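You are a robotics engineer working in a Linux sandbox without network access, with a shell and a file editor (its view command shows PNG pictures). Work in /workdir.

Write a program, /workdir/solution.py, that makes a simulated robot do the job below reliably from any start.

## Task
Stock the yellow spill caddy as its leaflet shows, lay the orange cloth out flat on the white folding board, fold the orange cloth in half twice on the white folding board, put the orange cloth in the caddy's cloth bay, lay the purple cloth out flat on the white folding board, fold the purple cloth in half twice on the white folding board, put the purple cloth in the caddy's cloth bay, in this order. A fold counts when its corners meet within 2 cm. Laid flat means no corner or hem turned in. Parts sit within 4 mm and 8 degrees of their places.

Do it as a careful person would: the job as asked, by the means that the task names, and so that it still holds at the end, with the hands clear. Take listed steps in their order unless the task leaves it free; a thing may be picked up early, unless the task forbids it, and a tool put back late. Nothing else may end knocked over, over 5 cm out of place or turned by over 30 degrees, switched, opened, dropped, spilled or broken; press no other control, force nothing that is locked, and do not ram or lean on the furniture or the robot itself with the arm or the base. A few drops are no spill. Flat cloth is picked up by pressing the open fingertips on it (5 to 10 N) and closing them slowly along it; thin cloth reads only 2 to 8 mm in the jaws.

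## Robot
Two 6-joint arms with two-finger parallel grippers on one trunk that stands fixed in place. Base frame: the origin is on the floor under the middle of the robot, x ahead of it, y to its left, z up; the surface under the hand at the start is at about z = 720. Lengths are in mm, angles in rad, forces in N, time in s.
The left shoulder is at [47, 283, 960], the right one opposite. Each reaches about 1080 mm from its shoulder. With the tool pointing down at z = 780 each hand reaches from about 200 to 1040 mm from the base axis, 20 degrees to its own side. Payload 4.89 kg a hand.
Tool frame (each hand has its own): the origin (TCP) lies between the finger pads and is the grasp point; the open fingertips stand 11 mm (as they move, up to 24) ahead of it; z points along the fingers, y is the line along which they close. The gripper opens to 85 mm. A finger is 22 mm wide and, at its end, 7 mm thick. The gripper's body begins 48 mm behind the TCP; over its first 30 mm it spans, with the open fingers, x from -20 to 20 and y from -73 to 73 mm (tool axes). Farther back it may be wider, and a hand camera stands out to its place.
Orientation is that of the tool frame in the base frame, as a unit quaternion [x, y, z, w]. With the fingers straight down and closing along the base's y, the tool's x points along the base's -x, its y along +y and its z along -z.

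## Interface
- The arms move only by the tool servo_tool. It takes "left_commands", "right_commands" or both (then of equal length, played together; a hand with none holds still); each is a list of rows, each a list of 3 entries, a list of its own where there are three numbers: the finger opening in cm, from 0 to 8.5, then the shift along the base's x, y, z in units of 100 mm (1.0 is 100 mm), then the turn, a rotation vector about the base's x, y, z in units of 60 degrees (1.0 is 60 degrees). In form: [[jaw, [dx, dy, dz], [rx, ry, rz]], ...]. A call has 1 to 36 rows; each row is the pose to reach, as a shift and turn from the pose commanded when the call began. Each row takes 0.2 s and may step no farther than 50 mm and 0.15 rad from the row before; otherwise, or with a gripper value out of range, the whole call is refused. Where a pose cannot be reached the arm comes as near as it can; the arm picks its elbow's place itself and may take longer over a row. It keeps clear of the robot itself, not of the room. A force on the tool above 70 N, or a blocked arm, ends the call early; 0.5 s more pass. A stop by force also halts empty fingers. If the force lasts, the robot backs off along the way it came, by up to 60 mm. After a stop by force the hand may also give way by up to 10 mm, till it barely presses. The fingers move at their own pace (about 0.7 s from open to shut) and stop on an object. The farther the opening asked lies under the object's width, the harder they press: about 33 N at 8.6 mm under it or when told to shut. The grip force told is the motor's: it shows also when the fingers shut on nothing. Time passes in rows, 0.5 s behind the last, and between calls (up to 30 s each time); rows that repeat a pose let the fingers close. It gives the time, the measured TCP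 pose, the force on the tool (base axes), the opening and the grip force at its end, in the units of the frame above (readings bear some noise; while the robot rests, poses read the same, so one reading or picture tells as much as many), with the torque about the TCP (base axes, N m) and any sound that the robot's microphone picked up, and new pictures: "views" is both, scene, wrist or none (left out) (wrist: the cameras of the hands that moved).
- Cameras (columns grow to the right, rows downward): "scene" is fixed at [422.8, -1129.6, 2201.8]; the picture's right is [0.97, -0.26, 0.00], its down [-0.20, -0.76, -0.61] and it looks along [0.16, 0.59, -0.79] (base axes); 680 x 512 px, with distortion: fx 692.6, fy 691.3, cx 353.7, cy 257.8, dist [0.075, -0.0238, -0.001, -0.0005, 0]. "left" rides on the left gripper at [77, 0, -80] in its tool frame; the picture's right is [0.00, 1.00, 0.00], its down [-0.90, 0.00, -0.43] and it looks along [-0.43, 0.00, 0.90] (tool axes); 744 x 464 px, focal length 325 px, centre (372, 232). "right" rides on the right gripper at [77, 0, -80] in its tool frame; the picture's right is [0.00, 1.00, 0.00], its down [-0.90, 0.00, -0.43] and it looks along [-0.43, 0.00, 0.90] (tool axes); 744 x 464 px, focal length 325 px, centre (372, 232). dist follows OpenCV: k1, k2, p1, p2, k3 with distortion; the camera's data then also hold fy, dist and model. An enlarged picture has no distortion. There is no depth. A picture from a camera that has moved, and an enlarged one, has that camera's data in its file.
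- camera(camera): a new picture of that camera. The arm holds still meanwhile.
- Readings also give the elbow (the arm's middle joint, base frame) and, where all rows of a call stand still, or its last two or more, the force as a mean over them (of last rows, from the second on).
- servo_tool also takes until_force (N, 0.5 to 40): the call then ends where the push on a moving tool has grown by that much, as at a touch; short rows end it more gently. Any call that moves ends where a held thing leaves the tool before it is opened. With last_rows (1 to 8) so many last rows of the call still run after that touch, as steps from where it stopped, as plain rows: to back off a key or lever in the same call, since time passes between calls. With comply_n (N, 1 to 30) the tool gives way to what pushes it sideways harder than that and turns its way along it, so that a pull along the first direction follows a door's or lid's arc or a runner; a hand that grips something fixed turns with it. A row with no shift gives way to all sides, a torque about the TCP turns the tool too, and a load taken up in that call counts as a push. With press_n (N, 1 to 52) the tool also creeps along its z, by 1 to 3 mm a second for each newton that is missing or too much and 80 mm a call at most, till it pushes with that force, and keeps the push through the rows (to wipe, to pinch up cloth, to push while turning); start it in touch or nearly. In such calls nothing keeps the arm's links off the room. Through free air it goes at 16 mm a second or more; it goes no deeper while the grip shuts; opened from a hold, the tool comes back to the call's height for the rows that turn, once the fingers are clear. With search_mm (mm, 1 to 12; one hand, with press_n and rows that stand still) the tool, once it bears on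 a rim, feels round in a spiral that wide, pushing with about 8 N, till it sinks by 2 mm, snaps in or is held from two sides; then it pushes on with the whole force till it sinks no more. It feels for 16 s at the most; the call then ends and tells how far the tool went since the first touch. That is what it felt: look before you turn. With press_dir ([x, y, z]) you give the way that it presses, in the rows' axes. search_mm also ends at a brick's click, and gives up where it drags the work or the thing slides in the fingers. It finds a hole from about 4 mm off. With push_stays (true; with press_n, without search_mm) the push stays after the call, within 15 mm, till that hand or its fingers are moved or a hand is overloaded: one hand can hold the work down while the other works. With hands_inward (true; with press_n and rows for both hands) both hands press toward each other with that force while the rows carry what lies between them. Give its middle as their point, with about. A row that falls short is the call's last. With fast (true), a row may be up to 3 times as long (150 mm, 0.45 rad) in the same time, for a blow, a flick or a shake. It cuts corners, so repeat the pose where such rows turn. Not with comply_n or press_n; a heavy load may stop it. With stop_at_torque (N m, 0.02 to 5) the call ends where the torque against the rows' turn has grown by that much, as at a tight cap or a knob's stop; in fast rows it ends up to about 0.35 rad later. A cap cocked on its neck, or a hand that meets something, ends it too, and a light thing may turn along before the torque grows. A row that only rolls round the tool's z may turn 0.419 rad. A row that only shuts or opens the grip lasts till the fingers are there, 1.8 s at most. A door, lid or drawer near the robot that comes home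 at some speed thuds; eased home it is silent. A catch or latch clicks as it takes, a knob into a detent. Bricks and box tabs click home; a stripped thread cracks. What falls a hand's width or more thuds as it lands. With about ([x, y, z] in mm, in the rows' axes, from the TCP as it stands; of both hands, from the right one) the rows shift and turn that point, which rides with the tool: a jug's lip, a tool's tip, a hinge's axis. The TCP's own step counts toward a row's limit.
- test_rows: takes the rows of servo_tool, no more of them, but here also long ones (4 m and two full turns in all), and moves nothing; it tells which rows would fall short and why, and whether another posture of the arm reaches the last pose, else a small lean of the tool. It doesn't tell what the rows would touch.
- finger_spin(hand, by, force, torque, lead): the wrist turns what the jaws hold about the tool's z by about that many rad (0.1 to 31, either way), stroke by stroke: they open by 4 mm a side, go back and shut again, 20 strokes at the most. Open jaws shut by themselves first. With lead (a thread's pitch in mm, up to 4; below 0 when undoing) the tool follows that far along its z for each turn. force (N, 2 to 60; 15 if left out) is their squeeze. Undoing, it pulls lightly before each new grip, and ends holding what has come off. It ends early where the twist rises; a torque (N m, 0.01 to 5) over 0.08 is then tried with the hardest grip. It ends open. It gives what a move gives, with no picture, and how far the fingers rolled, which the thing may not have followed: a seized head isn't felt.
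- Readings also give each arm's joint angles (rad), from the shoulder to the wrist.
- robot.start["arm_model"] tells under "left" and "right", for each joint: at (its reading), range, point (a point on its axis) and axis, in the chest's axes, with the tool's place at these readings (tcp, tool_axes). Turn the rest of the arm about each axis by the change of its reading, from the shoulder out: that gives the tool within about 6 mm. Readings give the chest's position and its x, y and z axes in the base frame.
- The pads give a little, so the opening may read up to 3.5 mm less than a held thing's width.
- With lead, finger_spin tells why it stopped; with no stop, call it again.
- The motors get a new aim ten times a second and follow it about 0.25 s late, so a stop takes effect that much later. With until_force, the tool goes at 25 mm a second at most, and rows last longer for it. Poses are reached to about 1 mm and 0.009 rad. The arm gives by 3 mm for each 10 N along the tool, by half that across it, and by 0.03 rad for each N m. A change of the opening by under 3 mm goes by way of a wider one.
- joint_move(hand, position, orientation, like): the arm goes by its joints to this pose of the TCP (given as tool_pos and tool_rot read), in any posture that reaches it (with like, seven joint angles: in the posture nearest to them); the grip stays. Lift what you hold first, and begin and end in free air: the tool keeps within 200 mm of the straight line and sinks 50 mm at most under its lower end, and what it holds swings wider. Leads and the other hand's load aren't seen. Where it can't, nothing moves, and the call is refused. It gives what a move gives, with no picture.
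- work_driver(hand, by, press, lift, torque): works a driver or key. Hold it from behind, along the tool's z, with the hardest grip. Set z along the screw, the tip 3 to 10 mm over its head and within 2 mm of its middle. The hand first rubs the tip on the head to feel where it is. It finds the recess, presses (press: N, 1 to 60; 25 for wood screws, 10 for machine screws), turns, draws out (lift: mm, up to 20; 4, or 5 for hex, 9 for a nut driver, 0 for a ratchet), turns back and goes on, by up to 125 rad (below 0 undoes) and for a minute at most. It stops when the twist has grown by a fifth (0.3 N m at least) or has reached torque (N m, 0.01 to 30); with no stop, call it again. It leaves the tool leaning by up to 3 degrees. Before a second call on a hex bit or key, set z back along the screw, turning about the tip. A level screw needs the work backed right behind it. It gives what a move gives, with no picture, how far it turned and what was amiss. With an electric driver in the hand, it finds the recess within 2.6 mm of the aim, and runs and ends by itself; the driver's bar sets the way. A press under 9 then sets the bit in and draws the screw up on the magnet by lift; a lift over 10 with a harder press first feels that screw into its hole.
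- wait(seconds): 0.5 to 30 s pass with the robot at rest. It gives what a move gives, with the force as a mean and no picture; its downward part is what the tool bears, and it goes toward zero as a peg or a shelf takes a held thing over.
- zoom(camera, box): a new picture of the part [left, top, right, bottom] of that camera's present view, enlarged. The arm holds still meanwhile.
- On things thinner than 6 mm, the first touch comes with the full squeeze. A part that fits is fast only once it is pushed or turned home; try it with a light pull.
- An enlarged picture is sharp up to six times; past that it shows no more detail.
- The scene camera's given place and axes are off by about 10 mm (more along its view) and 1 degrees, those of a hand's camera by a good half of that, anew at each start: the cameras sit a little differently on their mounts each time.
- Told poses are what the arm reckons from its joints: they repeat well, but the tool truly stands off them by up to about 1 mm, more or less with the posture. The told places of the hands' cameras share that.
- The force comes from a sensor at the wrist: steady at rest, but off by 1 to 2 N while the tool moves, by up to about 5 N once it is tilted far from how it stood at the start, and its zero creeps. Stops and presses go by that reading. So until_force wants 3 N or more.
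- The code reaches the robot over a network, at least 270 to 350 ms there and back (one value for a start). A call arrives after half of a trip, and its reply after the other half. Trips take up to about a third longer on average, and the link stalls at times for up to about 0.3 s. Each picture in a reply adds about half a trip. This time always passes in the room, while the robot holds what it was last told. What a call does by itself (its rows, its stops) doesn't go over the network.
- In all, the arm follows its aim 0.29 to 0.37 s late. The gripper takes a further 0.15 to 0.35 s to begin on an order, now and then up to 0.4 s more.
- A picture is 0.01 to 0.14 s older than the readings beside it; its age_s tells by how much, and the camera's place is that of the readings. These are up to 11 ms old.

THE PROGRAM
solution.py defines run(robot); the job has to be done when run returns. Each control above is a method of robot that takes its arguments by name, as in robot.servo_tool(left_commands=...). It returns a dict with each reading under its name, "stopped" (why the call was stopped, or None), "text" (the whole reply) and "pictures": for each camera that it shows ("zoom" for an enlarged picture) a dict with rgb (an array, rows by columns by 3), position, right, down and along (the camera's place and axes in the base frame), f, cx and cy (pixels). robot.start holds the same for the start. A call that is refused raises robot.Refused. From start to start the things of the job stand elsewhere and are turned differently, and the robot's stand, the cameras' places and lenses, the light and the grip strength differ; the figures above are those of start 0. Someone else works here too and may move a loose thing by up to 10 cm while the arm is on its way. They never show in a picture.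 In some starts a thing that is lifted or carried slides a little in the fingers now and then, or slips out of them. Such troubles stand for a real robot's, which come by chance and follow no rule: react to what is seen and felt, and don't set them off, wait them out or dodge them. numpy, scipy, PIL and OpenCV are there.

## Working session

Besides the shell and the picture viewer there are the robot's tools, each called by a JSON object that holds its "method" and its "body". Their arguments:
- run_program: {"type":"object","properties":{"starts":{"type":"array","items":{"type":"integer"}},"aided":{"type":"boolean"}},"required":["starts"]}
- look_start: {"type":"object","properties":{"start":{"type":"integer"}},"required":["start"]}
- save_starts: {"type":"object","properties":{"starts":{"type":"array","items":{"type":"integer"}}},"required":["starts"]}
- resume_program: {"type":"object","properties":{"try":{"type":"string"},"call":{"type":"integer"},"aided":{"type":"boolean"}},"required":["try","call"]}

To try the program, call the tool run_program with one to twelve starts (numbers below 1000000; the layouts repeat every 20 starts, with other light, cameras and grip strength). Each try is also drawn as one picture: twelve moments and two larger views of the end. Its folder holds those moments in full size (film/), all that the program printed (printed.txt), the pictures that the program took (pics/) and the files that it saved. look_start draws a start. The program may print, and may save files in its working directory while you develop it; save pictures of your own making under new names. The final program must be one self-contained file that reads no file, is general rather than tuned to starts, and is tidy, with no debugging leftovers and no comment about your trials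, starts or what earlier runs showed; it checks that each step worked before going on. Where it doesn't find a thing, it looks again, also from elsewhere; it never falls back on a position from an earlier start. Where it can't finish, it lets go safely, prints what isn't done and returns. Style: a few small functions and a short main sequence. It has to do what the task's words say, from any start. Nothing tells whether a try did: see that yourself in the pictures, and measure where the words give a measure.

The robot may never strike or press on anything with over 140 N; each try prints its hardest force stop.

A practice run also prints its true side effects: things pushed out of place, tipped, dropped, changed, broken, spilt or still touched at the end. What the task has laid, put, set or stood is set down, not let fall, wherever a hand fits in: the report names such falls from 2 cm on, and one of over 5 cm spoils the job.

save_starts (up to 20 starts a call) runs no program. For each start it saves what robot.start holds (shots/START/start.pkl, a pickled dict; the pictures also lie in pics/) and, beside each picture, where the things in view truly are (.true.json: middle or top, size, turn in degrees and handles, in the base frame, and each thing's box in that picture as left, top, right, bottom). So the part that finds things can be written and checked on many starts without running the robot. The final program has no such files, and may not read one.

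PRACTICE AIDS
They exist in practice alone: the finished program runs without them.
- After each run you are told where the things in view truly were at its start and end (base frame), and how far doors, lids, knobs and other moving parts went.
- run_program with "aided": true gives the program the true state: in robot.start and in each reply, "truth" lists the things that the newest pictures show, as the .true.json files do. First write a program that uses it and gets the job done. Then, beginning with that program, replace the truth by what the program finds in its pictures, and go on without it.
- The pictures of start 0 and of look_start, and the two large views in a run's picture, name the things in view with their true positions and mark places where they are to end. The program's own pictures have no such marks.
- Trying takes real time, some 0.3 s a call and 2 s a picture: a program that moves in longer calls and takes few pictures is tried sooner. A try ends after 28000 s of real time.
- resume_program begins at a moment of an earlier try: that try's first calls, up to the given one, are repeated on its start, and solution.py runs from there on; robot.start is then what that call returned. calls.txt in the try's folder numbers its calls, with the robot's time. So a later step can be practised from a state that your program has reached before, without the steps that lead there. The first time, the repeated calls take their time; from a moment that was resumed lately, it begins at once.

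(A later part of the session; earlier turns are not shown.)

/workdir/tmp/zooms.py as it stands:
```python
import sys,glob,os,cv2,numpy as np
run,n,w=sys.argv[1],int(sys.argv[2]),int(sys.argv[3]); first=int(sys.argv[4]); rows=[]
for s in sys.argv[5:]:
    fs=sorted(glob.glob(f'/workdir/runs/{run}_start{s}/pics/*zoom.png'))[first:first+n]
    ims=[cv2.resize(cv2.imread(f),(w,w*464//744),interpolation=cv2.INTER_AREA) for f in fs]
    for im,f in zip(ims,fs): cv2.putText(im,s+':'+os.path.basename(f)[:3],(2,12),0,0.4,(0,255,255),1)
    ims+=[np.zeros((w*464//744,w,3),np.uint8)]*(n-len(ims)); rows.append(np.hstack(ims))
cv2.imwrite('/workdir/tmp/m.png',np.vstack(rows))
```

{"method": "run_program", "body": {"starts": [33,34,35,36,37,38,39,40,41,42,43,44], "aided": true}}

```text
start 33: the program ran to its end; ended at 457 s after 194 calls; force stops 0; side effects: none; picture: runs/056_start33/film.png
truly, at the start (base frame, mm): spill caddy middle [792.0, -415.0, 735.0], turned -92.0 degrees; granule shaker middle [985.0, -201.0, 772.0], turned -112.0 degrees; degreaser bottle middle [751.0, -218.0, 767.0], turned -102.0 degrees; glove tube middle [663.0, -254.0, 762.0], turned -84.0 degrees; waste bag tube middle [867.0, -249.0, 762.0], turned -86.0 degrees; test strip tube middle [878.0, -188.0, 755.0], turned -101.0 degrees; bag tie tube middle [644.0, -201.0, 757.0], turned -65.0 degrees; orange cloth middle [704.0, 321.0, 736.0], its own corners [[745.0, 402.0, 721.0], [621.0, 398.0, 721.0], [648.0, 230.0, 724.0], [787.0, 245.0, 747.0]], 34% lying open; white folding board top [785.0, 30.0, 723.0], turned -90.0 degrees; caddy's cloth bay top [793.0, -384.0, 724.0], turned -92.0 degrees; purple cloth middle [919.0, 318.0, 733.0], its own corners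 [[958.0, 425.0, 732.0], [866.0, 414.0, 721.0], [864.0, 229.0, 721.0], [1009.0, 255.0, 721.0]], 34% lying open
truly, at the end (base frame, mm): spill caddy middle [792.0, -415.0, 735.0], turned -92.0 degrees; granule shaker middle [985.0, -201.0, 772.0], turned -112.0 degrees; degreaser bottle middle [751.0, -218.0, 767.0], turned -102.0 degrees; glove tube middle [663.0, -254.0, 762.0], turned -84.0 degrees; waste bag tube middle [867.0, -249.0, 762.0], turned -86.0 degrees; test strip tube middle [878.0, -188.0, 755.0], turned -101.0 degrees; bag tie tube middle [644.0, -201.0, 757.0], turned -65.0 degrees; orange cloth middle [747.0, 41.0, 734.0], its own corners [[741.0, 28.0, 725.0], [702.0, 212.0, 728.0], [749.0, 98.0, 728.0], [778.0, -141.0, 726.0]], 50% lying open; white folding board top [785.0, 30.0, 723.0], turned -90.0 degrees; caddy's cloth bay top [793.0, -384.0, 724.0], turned -92.0 degrees; purple cloth middle [919.0, 318.0, 733.0], its own corners [[958.0, 425.0, 732.0], [866.0, 414.0, 721.0], [864.0, 229.0, 721.0], [1009.0, 255.0, 721.0]], 34% lying open; spill kit leaflet middle [1154.0, -9.0, 853.0], turned -94.0 degrees
TROUBLE orange cloth the cloth is not in the fingers 67.9
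TROUBLE orange cloth a move was stopped (stopped in row 28 (left hand): the held thing left the tool; the commanded pose is now the measured one) 106.4
TROUBLE orange cloth the cloth is not in the fingers 208.3
TROUBLE orange cloth the cloth is not in the fingers 234.6
TROUBLE orange cloth a move was stopped (stopped in row 25 (left hand): the held thing left the tool; the commanded pose is now the measured one) 267.2
TROUBLE orange cloth the cloth is not in the fingers 335.9
TROUBLE orange cloth the cloth is not in the fingers 367.4

start 34: the program ran to its end; ended at 445 s after 190 calls; force stops 0; side effects: none; picture: runs/056_start34/film.png
truly, at the start (base frame, mm): spill caddy middle [785.0, -417.0, 735.0], turned -97.0 degrees; granule shaker middle [946.0, -227.0, 772.0], turned -105.0 degrees; degreaser bottle middle [768.0, -189.0, 767.0], turned -91.0 degrees; glove tube middle [638.0, -205.0, 762.0], turned -84.0 degrees; waste bag tube middle [878.0, -239.0, 762.0], turned -107.0 degrees; test strip tube middle [819.0, -196.0, 755.0], turned -111.0 degrees; bag tie tube middle [697.0, -197.0, 757.0], turned -84.0 degrees; orange cloth middle [704.0, 322.0, 736.0], its own corners [[745.0, 402.0, 721.0], [621.0, 399.0, 721.0], [648.0, 231.0, 724.0], [787.0, 245.0, 747.0]], 34% lying open; white folding board top [785.0, 30.0, 723.0], turned -90.0 degrees; caddy's cloth bay top [789.0, -386.0, 724.0], turned -97.0 degrees; purple cloth middle [918.0, 319.0, 733.0], its own corners [[958.0, 426.0, 732.0], [865.0, 414.0, 721.0], [864.0, 229.0, 721.0], [1009.0, 256.0, 721.0]], 34% lying open
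truly, at the end (base frame, mm): spill caddy middle [785.0, -417.0, 735.0], turned -97.0 degrees; granule shaker middle [946.0, -227.0, 772.0], turned -105.0 degrees; degreaser bottle middle [768.0, -189.0, 767.0], turned -91.0 degrees; glove tube middle [638.0, -205.0, 762.0], turned -84.0 degrees; waste bag tube middle [878.0, -239.0, 762.0], turned -107.0 degrees; test strip tube middle [819.0, -196.0, 755.0], turned -111.0 degrees; bag tie tube middle [697.0, -197.0, 757.0], turned -84.0 degrees; orange cloth middle [754.0, 27.0, 735.0], its own corners [[764.0, 9.0, 724.0], [778.0, -158.0, 736.0], [781.0, 8.0, 724.0], [750.0, 201.0, 724.0]], 45% lying open; white folding board top [785.0, 30.0, 723.0], turned -90.0 degrees; caddy's cloth bay top [789.0, -386.0, 724.0], turned -97.0 degrees; purple cloth middle [918.0, 319.0, 733.0], its own corners [[958.0, 426.0, 732.0], [865.0, 414.0, 721.0], [864.0, 229.0, 721.0], [1009.0, 256.0, 721.0]], 34% lying open; spill kit leaflet middle [1097.0, -97.0, 853.0], turned -90.0 degrees
TROUBLE orange cloth the cloth is not in the fingers 67.7
TROUBLE orange cloth the cloth is not in the fingers 96.3
TROUBLE orange cloth the cloth is not in the fingers 130.1
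TROUBLE orange cloth the cloth is not in the fingers 253.5
TROUBLE orange cloth the cloth is not in the fingers 285.2
TROUBLE orange cloth the cloth is not in the fingers 310.5
TROUBLE orange cloth the cloth is not in the fingers 344.0
TROUBLE orange cloth the cloth is not in the fingers 371.0
TROUBLE orange cloth the cloth is not in the fingers 398.3

start 35: the program ran to its end; ended at 455 s after 180 calls; force stops 0; side effects: none; picture: runs/056_start35/film.png
truly, at the start (base frame, mm): spill caddy middle [848.0, -409.0, 735.0], turned -75.0 degrees; granule shaker middle [945.0, -192.0, 772.0], turned -87.0 degrees; degreaser bottle middle [764.0, -193.0, 767.0], turned -91.0 degrees; glove tube middle [631.0, -203.0, 762.0], turned -119.0 degrees; waste bag tube middle [885.0, -189.0, 762.0], turned -93.0 degrees; test strip tube middle [844.0, -180.0, 755.0], turned -84.0 degrees; bag tie tube middle [714.0, -187.0, 757.0], turned -87.0 degrees; orange cloth middle [704.0, 321.0, 736.0], its own corners [[745.0, 402.0, 721.0], [621.0, 398.0, 721.0], [648.0, 230.0, 724.0], [787.0, 245.0, 747.0]], 34% lying open; white folding board top [785.0, 30.0, 723.0], turned -90.0 degrees; caddy's cloth bay top [840.0, -379.0, 724.0], turned -75.0 degrees; purple cloth middle [919.0, 318.0, 733.0], its own corners [[958.0, 425.0, 732.0], [866.0, 414.0, 721.0], [864.0, 229.0, 721.0], [1009.0, 255.0, 721.0]], 34% lying open
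truly, at the end (base frame, mm): spill caddy middle [848.0, -409.0, 735.0], turned -75.0 degrees; granule shaker middle [945.0, -192.0, 772.0], turned -87.0 degrees; degreaser bottle middle [764.0, -193.0, 767.0], turned -91.0 degrees; glove tube middle [631.0, -203.0, 762.0], turned -119.0 degrees; waste bag tube middle [885.0, -189.0, 762.0], turned -93.0 degrees; test strip tube middle [844.0, -180.0, 755.0], turned -84.0 degrees; bag tie tube middle [714.0, -187.0, 757.0], turned -87.0 degrees; orange cloth middle [707.0, 60.0, 731.0], its own corners [[802.0, 130.0, 727.0], [643.0, 156.0, 725.0], [598.0, -68.0, 730.0], [862.0, 8.0, 733.0]], 63% lying open; white folding board top [785.0, 30.0, 723.0], turned -90.0 degrees; caddy's cloth bay top [840.0, -379.0, 724.0], turned -75.0 degrees; purple cloth middle [919.0, 318.0, 733.0], its own corners [[958.0, 425.0, 732.0], [866.0, 414.0, 721.0], [864.0, 229.0, 721.0], [1009.0, 255.0, 721.0]], 34% lying open
TROUBLE orange cloth the cloth is not in the fingers 72.7
TROUBLE orange cloth the cloth is not in the fingers 107.2
TROUBLE orange cloth the cloth is not in the fingers 140.5

start 36: the program ran to its end; ended at 438 s after 190 calls; force stops 0; side effects: none; picture: runs/056_start36/film.png
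truly, at the start (base frame, mm): spill caddy middle [772.0, -411.0, 735.0], turned -93.0 degrees; granule shaker middle [929.0, -229.0, 772.0], turned -83.0 degrees; degreaser bottle middle [762.0, -233.0, 767.0], turned -105.0 degrees; glove tube middle [617.0, -235.0, 762.0], turned -92.0 degrees; waste bag tube middle [869.0, -204.0, 762.0], turned -75.0 degrees; test strip tube middle [816.0, -181.0, 755.0], turned -82.0 degrees; bag tie tube middle [672.0, -227.0, 757.0], turned -104.0 degrees; orange cloth middle [704.0, 321.0, 736.0], its own corners [[745.0, 402.0, 721.0], [621.0, 398.0, 721.0], [648.0, 230.0, 724.0], [787.0, 245.0, 747.0]], 34% lying open; white folding board top [785.0, 30.0, 723.0], turned -90.0 degrees; caddy's cloth bay top [774.0, -380.0, 724.0], turned -93.0 degrees; purple cloth middle [919.0, 318.0, 733.0], its own corners [[958.0, 425.0, 732.0], [866.0, 414.0, 721.0], [864.0, 229.0, 721.0], [1009.0, 255.0, 721.0]], 34% lying open
truly, at the end (base frame, mm): spill caddy middle [772.0, -411.0, 735.0], turned -93.0 degrees; granule shaker middle [929.0, -229.0, 772.0], turned -83.0 degrees; degreaser bottle middle [762.0, -233.0, 767.0], turned -105.0 degrees; glove tube middle [617.0, -235.0, 762.0], turned -92.0 degrees; test strip tube middle [816.0, -181.0, 755.0], turned -82.0 degrees; bag tie tube middle [672.0, -227.0, 757.0], turned -104.0 degrees; orange cloth middle [764.0, -7.0, 734.0], its own corners [[753.0, 75.0, 728.0], [821.0, -47.0, 728.0], [759.0, -97.0, 724.0], [834.0, 119.0, 725.0]], 40% lying open; white folding board top [785.0, 30.0, 723.0], turned -90.0 degrees; caddy's cloth bay top [774.0, -380.0, 724.0], turned -93.0 degrees; purple cloth middle [919.0, 318.0, 733.0], its own corners [[958.0, 425.0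, 732.0], [866.0, 414.0, 721.0], [864.0, 229.0, 721.0], [1009.0, 255.0, 721.0]], 34% lying open; spill kit leaflet middle [1152.0, -27.0, 853.0], turned -91.0 degrees
TROUBLE orange cloth the cloth is not in the fingers 73.2
TROUBLE orange cloth the cloth is not in the fingers 107.5
TROUBLE orange cloth the cloth is not in the fingers 140.1
TROUBLE orange cloth the cloth is not in the fingers 173.0
TROUBLE orange cloth the cloth is not in the fingers 206.1
TROUBLE orange cloth the cloth is not in the fingers 317.6
TROUBLE orange cloth a move was stopped (stopped in row 18 (left hand): the held thing left the tool; the commanded pose is now the measured one) 352.4
TROUBLE orange cloth a move was stopped (stopped in row 24 (left hand): the held thing left the tool; the commanded pose is now the measured one) 391.4

start 37: the program ran to its end; ended at 437 s after 175 calls; force stops 0; side effects: none; picture: runs/056_start37/film.png
truly, at the start (base frame, mm): spill caddy middle [845.0, -399.0, 735.0], turned -94.0 degrees; granule shaker middle [961.0, -219.0, 772.0], turned -86.0 degrees; degreaser bottle middle [763.0, -206.0, 767.0], turned -96.0 degrees; glove tube middle [624.0, -186.0, 762.0], turned -99.0 degrees; waste bag tube middle [887.0, -226.0, 762.0], turned -79.0 degrees; test strip tube middle [833.0, -216.0, 755.0], turned -88.0 degrees; bag tie tube middle [711.0, -185.0, 757.0], turned -98.0 degrees; orange cloth middle [704.0, 321.0, 736.0], its own corners [[745.0, 402.0, 721.0], [621.0, 398.0, 721.0], [648.0, 230.0, 724.0], [787.0, 245.0, 747.0]], 34% lying open; white folding board top [785.0, 30.0, 723.0], turned -90.0 degrees; caddy's cloth bay top [847.0, -368.0, 724.0], turned -94.0 degrees; purple cloth middle [919.0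, 318.0, 733.0], its own corners [[958.0, 425.0, 732.0], [866.0, 414.0, 721.0], [864.0, 229.0, 721.0], [1009.0, 255.0, 721.0]], 34% lying open; lab towel middle [150.0, -918.0, 903.0], its own corners [[-17.0, -804.0, 901.0], [-15.0, -809.0, 903.0], [-9.0, -808.0, 904.0], [-4.0, -808.0, 906.0]], 27% lying open
truly, at the end (base frame, mm): spill caddy middle [845.0, -399.0, 735.0], turned -94.0 degrees; granule shaker middle [961.0, -219.0, 772.0], turned -86.0 degrees; degreaser bottle middle [763.0, -206.0, 767.0], turned -96.0 degrees; glove tube middle [624.0, -186.0, 762.0], turned -99.0 degrees; waste bag tube middle [887.0, -226.0, 762.0], turned -79.0 degrees; bag tie tube middle [711.0, -185.0, 757.0], turned -98.0 degrees; orange cloth middle [744.0, 42.0, 732.0], its own corners [[703.0, 94.0, 731.0], [704.0, 208.0, 729.0], [728.0, 49.0, 724.0], [790.0, -124.0, 724.0]], 53% lying open; white folding board top [785.0, 30.0, 723.0], turned -90.0 degrees; caddy's cloth bay top [847.0, -368.0, 724.0], turned -94.0 degrees; purple cloth middle [919.0, 318.0, 733.0], its own corners [[958.0, 425.0, 732.0], [866.0, 414.0, 721.0], [864.0, 229.0, 721.0], [1009.0, 255.0, 721.0]], 34% lying open; spill kit leaflet middle [1141.0, 30.0, 853.0], turned -99.0 degrees
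TROUBLE orange cloth the cloth is not in the fingers 67.7
TROUBLE orange cloth the cloth is not in the fingers 187.2

start 38: the program ran to its end; ended at 433 s after 173 calls; force stops 0; side effects: none; picture: runs/056_start38/film.png
truly, at the start (base frame, mm): spill caddy middle [836.0, -396.0, 735.0], turned -97.0 degrees; granule shaker middle [978.0, -192.0, 772.0], turned -72.0 degrees; degreaser bottle middle [742.0, -216.0, 767.0], turned -91.0 degrees; glove tube middle [622.0, -253.0, 762.0], turned -94.0 degrees; waste bag tube middle [877.0, -207.0, 762.0], turned -96.0 degrees; test strip tube middle [825.0, -202.0, 755.0], turned -75.0 degrees; bag tie tube middle [694.0, -185.0, 757.0], turned -99.0 degrees; orange cloth middle [704.0, 321.0, 736.0], its own corners [[745.0, 402.0, 721.0], [621.0, 398.0, 721.0], [648.0, 230.0, 724.0], [787.0, 245.0, 747.0]], 34% lying open; white folding board top [785.0, 30.0, 723.0], turned -90.0 degrees; caddy's cloth bay top [840.0, -366.0, 724.0], turned -97.0 degrees; purple cloth middle [919.0, 318.0, 733.0], its own corners [[958.0, 425.0, 732.0], [866.0, 414.0, 721.0], [864.0, 229.0, 721.0], [1009.0, 255.0, 721.0]], 34% lying open
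truly, at the end (base frame, mm): spill caddy middle [836.0, -396.0, 735.0], turned -97.0 degrees; granule shaker middle [978.0, -192.0, 772.0], turned -72.0 degrees; degreaser bottle middle [742.0, -216.0, 767.0], turned -91.0 degrees; glove tube middle [622.0, -253.0, 762.0], turned -94.0 degrees; waste bag tube middle [877.0, -207.0, 762.0], turned -96.0 degrees; test strip tube middle [825.0, -202.0, 755.0], turned -75.0 degrees; bag tie tube middle [694.0, -185.0, 757.0], turned -99.0 degrees; orange cloth middle [759.0, 41.0, 732.0], its own corners [[754.0, 231.0, 736.0], [740.0, 70.0, 724.0], [774.0, -148.0, 733.0], [739.0, 31.0, 734.0]], 48% lying open; white folding board top [785.0, 30.0, 723.0], turned -90.0 degrees; caddy's cloth bay top [840.0, -366.0, 724.0], turned -97.0 degrees; purple cloth middle [919.0, 318.0, 733.0], its own corners [[958.0, 425.0, 732.0], [866.0, 414.0, 721.0], [864.0, 229.0, 721.0], [1009.0, 255.0, 721.0]], 34% lying open
TROUBLE orange cloth the cloth is not in the fingers 69.0
TROUBLE orange cloth the cloth is not in the fingers 98.3
TROUBLE orange cloth a move was stopped (stopped in row 21 (left hand): the held thing left the tool; the commanded pose is now the measured one) 216.0
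TROUBLE orange cloth the cloth is not in the fingers 425.9

start 39: the program ran to its end; ended at 432 s after 178 calls; force stops 0; side effects: none; picture: runs/056_start39/film.png
truly, at the start (base frame, mm): spill caddy middle [814.0, -406.0, 735.0], turned -83.0 degrees; granule shaker middle [931.0, -212.0, 772.0], turned -105.0 degrees; degreaser bottle middle [760.0, -212.0, 767.0], turned -96.0 degrees; glove tube middle [653.0, -202.0, 762.0], turned -102.0 degrees; waste bag tube middle [859.0, -231.0, 762.0], turned -111.0 degrees; test strip tube middle [840.0, -179.0, 755.0], turned -88.0 degrees; bag tie tube middle [701.0, -185.0, 757.0], turned -93.0 degrees; orange cloth middle [704.0, 321.0, 736.0], its own corners [[745.0, 402.0, 721.0], [621.0, 398.0, 721.0], [648.0, 230.0, 724.0], [787.0, 245.0, 747.0]], 34% lying open; white folding board top [785.0, 30.0, 723.0], turned -90.0 degrees; caddy's cloth bay top [810.0, -375.0, 724.0], turned -83.0 degrees; purple cloth middle [919.0, 318.0, 733.0], its own corners [[958.0, 425.0, 732.0], [866.0, 414.0, 721.0], [864.0, 229.0, 721.0], [1009.0, 255.0, 721.0]], 34% lying open
truly, at the end (base frame, mm): spill caddy middle [814.0, -406.0, 735.0], turned -83.0 degrees; granule shaker middle [931.0, -212.0, 772.0], turned -105.0 degrees; degreaser bottle middle [760.0, -212.0, 767.0], turned -96.0 degrees; glove tube middle [653.0, -202.0, 762.0], turned -102.0 degrees; waste bag tube middle [859.0, -231.0, 762.0], turned -111.0 degrees; test strip tube middle [840.0, -179.0, 755.0], turned -88.0 degrees; bag tie tube middle [701.0, -185.0, 757.0], turned -93.0 degrees; orange cloth middle [760.0, 34.0, 734.0], its own corners [[725.0, 87.0, 724.0], [758.0, 212.0, 727.0], [707.0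, -27.0, 726.0], [795.0, -136.0, 730.0]], 50% lying open; white folding board top [785.0, 30.0, 723.0], turned -90.0 degrees; caddy's cloth bay top [810.0, -375.0, 724.0], turned -83.0 degrees; purple cloth middle [919.0, 318.0, 733.0], its own corners [[958.0, 425.0, 732.0], [866.0, 414.0, 721.0], [864.0, 229.0, 721.0], [1009.0, 255.0, 721.0]], 34% lying open; spill kit leaflet middle [1128.0, 27.0, 853.0], turned -82.0 degrees
TROUBLE orange cloth the cloth is not in the fingers 74.0
TROUBLE orange cloth the cloth is not in the fingers 107.6
TROUBLE orange cloth the cloth is not in the fingers 140.7
TROUBLE orange cloth the cloth is not in the fingers 169.9

start 40: the program ran to its end; ended at 449 s after 177 calls; force stops 0; side effects: none; picture: runs/056_start40/film.png
truly, at the start (base frame, mm): spill caddy middle [798.0, -406.0, 735.0], turned -102.0 degrees; granule shaker middle [936.0, -196.0, 772.0], turned -97.0 degrees; degreaser bottle middle [741.0, -199.0, 767.0], turned -84.0 degrees; glove tube middle [620.0, -204.0, 762.0], turned -105.0 degrees; waste bag tube middle [879.0, -211.0, 762.0], turned -90.0 degrees; test strip tube middle [834.0, -180.0, 755.0], turned -93.0 degrees; bag tie tube middle [692.0, -209.0, 757.0], turned -108.0 degrees; orange cloth middle [704.0, 321.0, 736.0], its own corners [[745.0, 402.0, 721.0], [621.0, 398.0, 721.0], [648.0, 230.0, 724.0], [787.0, 245.0, 747.0]], 34% lying open; white folding board top [785.0, 30.0, 723.0], turned -90.0 degrees; caddy's cloth bay top [805.0, -376.0, 724.0], turned -102.0 degrees; purple cloth middle [919.0, 318.0, 733.0], its own corners [[958.0, 425.0, 732.0], [866.0, 414.0, 721.0], [864.0, 229.0, 721.0], [1009.0, 255.0, 721.0]], 34% lying open
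truly, at the end (base frame, mm): spill caddy middle [798.0, -406.0, 735.0], turned -102.0 degrees; granule shaker middle [936.0, -196.0, 772.0], turned -97.0 degrees; degreaser bottle middle [741.0, -199.0, 767.0], turned -84.0 degrees; glove tube middle [620.0, -204.0, 762.0], turned -105.0 degrees; waste bag tube middle [879.0, -211.0, 762.0], turned -90.0 degrees; test strip tube middle [834.0, -180.0, 755.0], turned -93.0 degrees; bag tie tube middle [692.0, -209.0, 757.0], turned -108.0 degrees; orange cloth middle [777.0, -28.0, 735.0], its own corners [[771.0, 57.0, 733.0], [792.0, -113.0, 724.0], [740.0, -40.0, 724.0], [875.0, 39.0, 728.0]], 40% lying open; white folding board top [785.0, 30.0, 723.0], turned -90.0 degrees; caddy's cloth bay top [805.0, -376.0, 724.0], turned -102.0 degrees; purple cloth middle [919.0, 318.0, 733.0], its own corners [[958.0, 425.0, 732.0], [866.0, 414.0, 721.0], [864.0, 229.0, 721.0], [1009.0, 255.0, 721.0]], 34% lying open; spill kit leaflet middle [1116.0, -14.0, 853.0], turned -81.0 degrees
TROUBLE orange cloth the cloth is not in the fingers 76.7
TROUBLE orange cloth the cloth is not in the fingers 107.4
TROUBLE orange cloth a move was stopped (stopped in row 27 (left hand): the held thing left the tool; the commanded pose is now the measured one) 399.5

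start 41: the program ran to its end; ended at 421 s after 167 calls; force stops 0; side effects: none; picture: runs/056_start41/film.png
truly, at the start (base frame, mm): spill caddy middle [842.0, -416.0, 735.0], turned -93.0 degrees; granule shaker middle [929.0, -235.0, 772.0], turned -104.0 degrees; degreaser bottle middle [765.0, -204.0, 767.0], turned -98.0 degrees; glove tube middle [621.0, -204.0, 762.0], turned -89.0 degrees; waste bag tube middle [819.0, -241.0, 762.0], turned -72.0 degrees; test strip tube middle [871.0, -215.0, 755.0], turned -110.0 degrees; bag tie tube middle [671.0, -207.0, 757.0], turned -89.0 degrees; orange cloth middle [704.0, 322.0, 736.0], its own corners [[745.0, 402.0, 721.0], [621.0, 399.0, 721.0], [648.0, 231.0, 724.0], [787.0, 245.0, 747.0]], 34% lying open; white folding board top [785.0, 30.0, 723.0], turned -90.0 degrees; caddy's cloth bay top [844.0, -385.0, 724.0], turned -93.0 degrees; purple cloth middle [918.0, 319.0, 733.0], its own corners [[958.0, 426.0, 732.0], [865.0, 414.0, 721.0], [864.0, 229.0, 721.0], [1009.0, 256.0, 721.0]], 34% lying open
truly, at the end (base frame, mm): spill caddy middle [842.0, -416.0, 735.0], turned -93.0 degrees; granule shaker middle [929.0, -235.0, 772.0], turned -104.0 degrees; degreaser bottle middle [765.0, -204.0, 767.0], turned -98.0 degrees; glove tube middle [621.0, -204.0, 762.0], turned -89.0 degrees; waste bag tube middle [819.0, -241.0, 762.0], turned -72.0 degrees; test strip tube middle [871.0, -215.0, 755.0], turned -110.0 degrees; bag tie tube middle [671.0, -207.0, 757.0], turned -89.0 degrees; orange cloth middle [761.0, -14.0, 736.0], its own corners [[733.0, 118.0, 731.0], [715.0, 0.0, 724.0], [797.0, -47.0, 742.0], [794.0, -5.0, 739.0]], 39% lying open; white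 folding board top [785.0, 30.0, 723.0], turned -90.0 degrees; caddy's cloth bay top [844.0, -385.0, 724.0], turned -93.0 degrees; purple cloth middle [918.0, 319.0, 733.0], its own corners [[958.0, 426.0, 732.0], [865.0, 414.0, 721.0], [864.0, 229.0, 721.0], [1009.0, 256.0, 721.0]], 34% lying open
TROUBLE orange cloth the cloth is not in the fingers 67.8
TROUBLE orange cloth the cloth is not in the fingers 278.9
TROUBLE orange cloth the cloth is not in the fingers 414.5

start 42: the program ran to its end; ended at 435 s after 178 calls; force stops 0; side effects: none; picture: runs/056_start42/film.png
truly, at the start (base frame, mm): spill caddy middle [829.0, -390.0, 735.0], turned -83.0 degrees; granule shaker middle [948.0, -196.0, 772.0], turned -84.0 degrees; degreaser bottle middle [755.0, -203.0, 767.0], turned -77.0 degrees; glove tube middle [627.0, -210.0, 762.0], turned -108.0 degrees; waste bag tube middle [891.0, -209.0, 762.0], turned -98.0 degrees; test strip tube middle [846.0, -195.0, 755.0], turned -91.0 degrees; bag tie tube middle [691.0, -184.0, 757.0], turned -79.0 degrees; orange cloth middle [704.0, 321.0, 736.0], its own corners [[745.0, 402.0, 721.0], [621.0, 398.0, 721.0], [648.0, 230.0, 724.0], [787.0, 245.0, 747.0]], 34% lying open; white folding board top [785.0, 30.0, 723.0], turned -90.0 degrees; caddy's cloth bay top [825.0, -359.0, 724.0], turned -83.0 degrees; purple cloth middle [919.0, 318.0, 733.0], its own corners [[958.0, 425.0, 732.0], [866.0, 414.0, 721.0], [864.0, 229.0, 721.0], [1009.0, 255.0, 721.0]], 34% lying open; lab towel middle [150.0, -918.0, 903.0], its own corners [[-17.0, -804.0, 901.0], [-15.0, -809.0, 903.0], [-9.0, -808.0, 904.0], [-4.0, -808.0, 906.0]], 27% lying open
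truly, at the end (base frame, mm): spill caddy middle [829.0, -390.0, 735.0], turned -83.0 degrees; granule shaker middle [948.0, -196.0, 772.0], turned -84.0 degrees; degreaser bottle middle [755.0, -203.0, 767.0], turned -77.0 degrees; glove tube middle [627.0, -210.0, 762.0], turned -108.0 degrees; waste bag tube middle [891.0, -209.0, 762.0], turned -98.0 degrees; bag tie tube middle [691.0, -184.0, 757.0], turned -79.0 degrees; orange cloth middle [734.0, 47.0, 735.0], its own corners [[799.0, -142.0, 725.0], [811.0, 53.0, 724.0], [630.0, 198.0, 729.0], [732.0, 88.0, 724.0]], 44% lying open; white folding board top [785.0, 30.0, 723.0], turned -90.0 degrees; caddy's cloth bay top [825.0, -359.0, 724.0], turned -83.0 degrees; purple cloth middle [919.0, 318.0, 733.0], its own corners [[958.0, 425.0, 732.0], [866.0, 414.0, 721.0], [864.0, 229.0, 721.0], [1009.0, 255.0, 721.0]], 34% lying open; spill kit leaflet middle [1160.0, -36.0, 853.0], turned -96.0 degrees
TROUBLE orange cloth a move was stopped (stopped in row 25 (left hand): the held thing left the tool; the commanded pose is now the measured one) 78.0

start 43: the program ran to its end; ended at 464 s after 195 calls; force stops 0; side effects: none; picture: runs/056_start43/film.png
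truly, at the start (base frame, mm): spill caddy middle [847.0, -418.0, 735.0], turned -78.0 degrees; granule shaker middle [937.0, -202.0, 772.0], turned -77.0 degrees; degreaser bottle middle [743.0, -217.0, 767.0], turned -93.0 degrees; glove tube middle [614.0, -215.0, 762.0], turned -91.0 degrees; waste bag tube middle [873.0, -223.0, 762.0], turned -99.0 degrees; test strip tube middle [790.0, -214.0, 755.0], turned -90.0 degrees; bag tie tube middle [661.0, -197.0, 757.0], turned -96.0 degrees; orange cloth middle [704.0, 321.0, 736.0], its own corners [[745.0, 402.0, 721.0], [621.0, 398.0, 721.0], [648.0, 230.0, 724.0], [787.0, 245.0, 747.0]], 34% lying open; white folding board top [785.0, 30.0, 723.0], turned -90.0 degrees; caddy's cloth bay top [840.0, -387.0, 724.0], turned -78.0 degrees; purple cloth middle [919.0, 318.0, 733.0], its own corners [[958.0, 425.0, 732.0], [866.0, 414.0, 721.0], [864.0, 229.0, 721.0], [1009.0, 255.0, 721.0]], 34% lying open
truly, at the end (base frame, mm): spill caddy middle [847.0, -418.0, 735.0], turned -78.0 degrees; granule shaker middle [937.0, -202.0, 772.0], turned -77.0 degrees; degreaser bottle middle [743.0, -217.0, 767.0], turned -93.0 degrees; glove tube middle [614.0, -215.0, 762.0], turned -91.0 degrees; waste bag tube middle [873.0, -223.0, 762.0], turned -99.0 degrees; test strip tube middle [790.0, -214.0, 755.0], turned -90.0 degrees; bag tie tube middle [661.0, -197.0, 757.0], turned -96.0 degrees; orange cloth middle [724.0, 37.0, 737.0], its own corners [[602.0, 154.0, 725.0], [700.0, 44.0, 724.0], [789.0, -146.0, 734.0], [745.0, 50.0, 724.0]], 35% lying open; white folding board top [785.0, 30.0, 723.0], turned -90.0 degrees; caddy's cloth bay top [840.0, -387.0, 724.0], turned -78.0 degrees; purple cloth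 middle [919.0, 318.0, 733.0], its own corners [[958.0, 425.0, 732.0], [866.0, 414.0, 721.0], [864.0, 229.0, 721.0], [1009.0, 255.0, 721.0]], 34% lying open; spill kit leaflet middle [1147.0, -24.0, 853.0], turned -97.0 degrees
TROUBLE orange cloth the cloth is not in the fingers 67.2
TROUBLE orange cloth a move was stopped (stopped in row 15 (left hand): the held thing left the tool; the commanded pose is now the measured one) 97.7
TROUBLE orange cloth a move was stopped (stopped in row 28 (left hand): the held thing left the tool; the commanded pose is now the measured one) 168.6

start 44: the program ran to its end; ended at 465 s after 187 calls; force stops 0; side effects: none; picture: runs/056_start44/film.png
truly, at the start (base frame, mm): spill caddy middle [891.0, -396.0, 735.0], turned -88.0 degrees; granule shaker middle [985.0, -197.0, 772.0], turned -106.0 degrees; degreaser bottle middle [763.0, -212.0, 767.0], turned -121.0 degrees; glove tube middle [670.0, -272.0, 762.0], turned -103.0 degrees; waste bag tube middle [910.0, -229.0, 762.0], turned -82.0 degrees; test strip tube middle [853.0, -223.0, 755.0], turned -81.0 degrees; bag tie tube middle [653.0, -219.0, 757.0], turned -106.0 degrees; orange cloth middle [704.0, 321.0, 736.0], its own corners [[745.0, 402.0, 721.0], [621.0, 398.0, 721.0], [648.0, 230.0, 724.0], [787.0, 245.0, 747.0]], 34% lying open; white folding board top [785.0, 30.0, 723.0], turned -90.0 degrees; caddy's cloth bay top [890.0, -365.0, 724.0], turned -88.0 degrees; purple cloth middle [919.0, 318.0, 733.0], its own corners [[958.0, 425.0, 732.0], [866.0, 414.0, 721.0], [864.0, 229.0, 721.0], [1009.0, 255.0, 721.0]], 34% lying open
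truly, at the end (base frame, mm): spill caddy middle [891.0, -396.0, 735.0], turned -88.0 degrees; granule shaker middle [985.0, -197.0, 772.0], turned -106.0 degrees; degreaser bottle middle [763.0, -212.0, 767.0], turned -121.0 degrees; glove tube middle [670.0, -272.0, 762.0], turned -103.0 degrees; waste bag tube middle [910.0, -229.0, 762.0], turned -82.0 degrees; test strip tube middle [853.0, -223.0, 755.0], turned -81.0 degrees; bag tie tube middle [653.0, -219.0, 757.0], turned -106.0 degrees; orange cloth middle [738.0, -5.0, 737.0], its own corners [[706.0, 182.0, 724.0], [769.0, -20.0, 724.0], [786.0, -147.0, 724.0], [773.0, 40.0, 724.0]], 36% lying open; white folding board top [785.0, 30.0, 723.0], turned -90.0 degrees; caddy's cloth bay top [890.0, -365.0, 724.0], turned -88.0 degrees; purple cloth middle [919.0, 318.0, 733.0], its own corners [[958.0, 425.0, 732.0], [866.0, 414.0, 721.0], [864.0, 229.0, 721.0], [1009.0, 255.0, 721.0]], 34% lying open; spill kit leaflet middle [1146.0, -38.0, 853.0], turned -91.0 degrees
TROUBLE orange cloth the cloth is not in the fingers 74.7
TROUBLE orange cloth the cloth is not in the fingers 103.4
```

```bash
cd /workdir; python3 tmp/zooms.py 056 10 150 0 33 34 35 36 37 38 39 40 41 42 43 44; for s in 33 34 35 36 37 38 39 40 41 42 43 44; do echo -n "$s: "; grep -h "^== seen\|DRAG\|SPREAD\|FOLDED\|TROUBLE" runs/056_start$s/log.txt | awk '/^==/{printf "%s ", $6} /DRAG/{printf "D "} /SPREAD/{printf "%s ", $2} /FOLDED/{printf "FOLD "} /TROUBLE/{printf "! "}'; echo; done
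```

```text
33: 0.34 D ! 0.35 D ! 0.29 D 0.47 D 0.49 D ! 0.49 D ! 0.49 D ! 0.38 D 0.52 D ! 0.52 D ! 0.52 D 0.48 D 
34: 0.34 D ! 0.35 D ! 0.37 D ! 0.38 D 0.46 D 0.43 D ! 0.44 D ! 0.45 D ! 0.44 D ! 0.45 D ! 0.45 D ! 0.45 D 
35: 0.34 D ! 0.35 D ! 0.37 D ! 0.39 D 0.42 D 0.43 D 0.35 D 0.44 D 0.43 D 0.38 near 
36: 0.34 D ! 0.35 D ! 0.37 D ! 0.39 D ! 0.4 D ! 0.41 D 0.41 D 0.39 D ! 0.38 D ! 0.31 D ! 0.23 D 
37: 0.34 D ! 0.35 D 0.52 D 0.55 D ! 0.55 D 0.59 D 0.62 D 0.58 D 0.58 D 0.52 D 
38: 0.34 D ! 0.35 D ! 0.36 D 0.44 D 0.49 D ! 0.31 D 0.34 D 0.46 D 0.43 D 0.48 ! 
39: 0.34 D ! 0.35 D ! 0.38 D ! 0.39 D ! 0.4 D 0.44 D 0.54 D 0.55 D 0.47 D 0.48 D 
40: 0.34 D ! 0.35 D ! 0.37 D 0.46 D 0.51 D 0.44 D 0.49 D 0.45 D 0.5 D ! 0.24 D 
41: 0.34 D ! 0.35 D 0.48 D 0.4 D 0.4 D 0.51 D ! 0.51 near 0.6 D 0.39 D ! 
42: 0.34 D ! 0.31 D 0.4 near 0.49 D 0.46 near 0.63 D 0.48 D 0.4 D 0.39 D 
43: 0.34 D ! 0.35 D ! 0.33 D 0.46 D ! 0.29 D 0.45 near 0.79 D 0.39 D 0.35 far 0.83 D 
44: 0.34 D ! 0.36 D ! 0.36 D 0.59 D 0.39 D 0.49 D 0.55 near 0.64 D 0.37 D 0.35 D 
```

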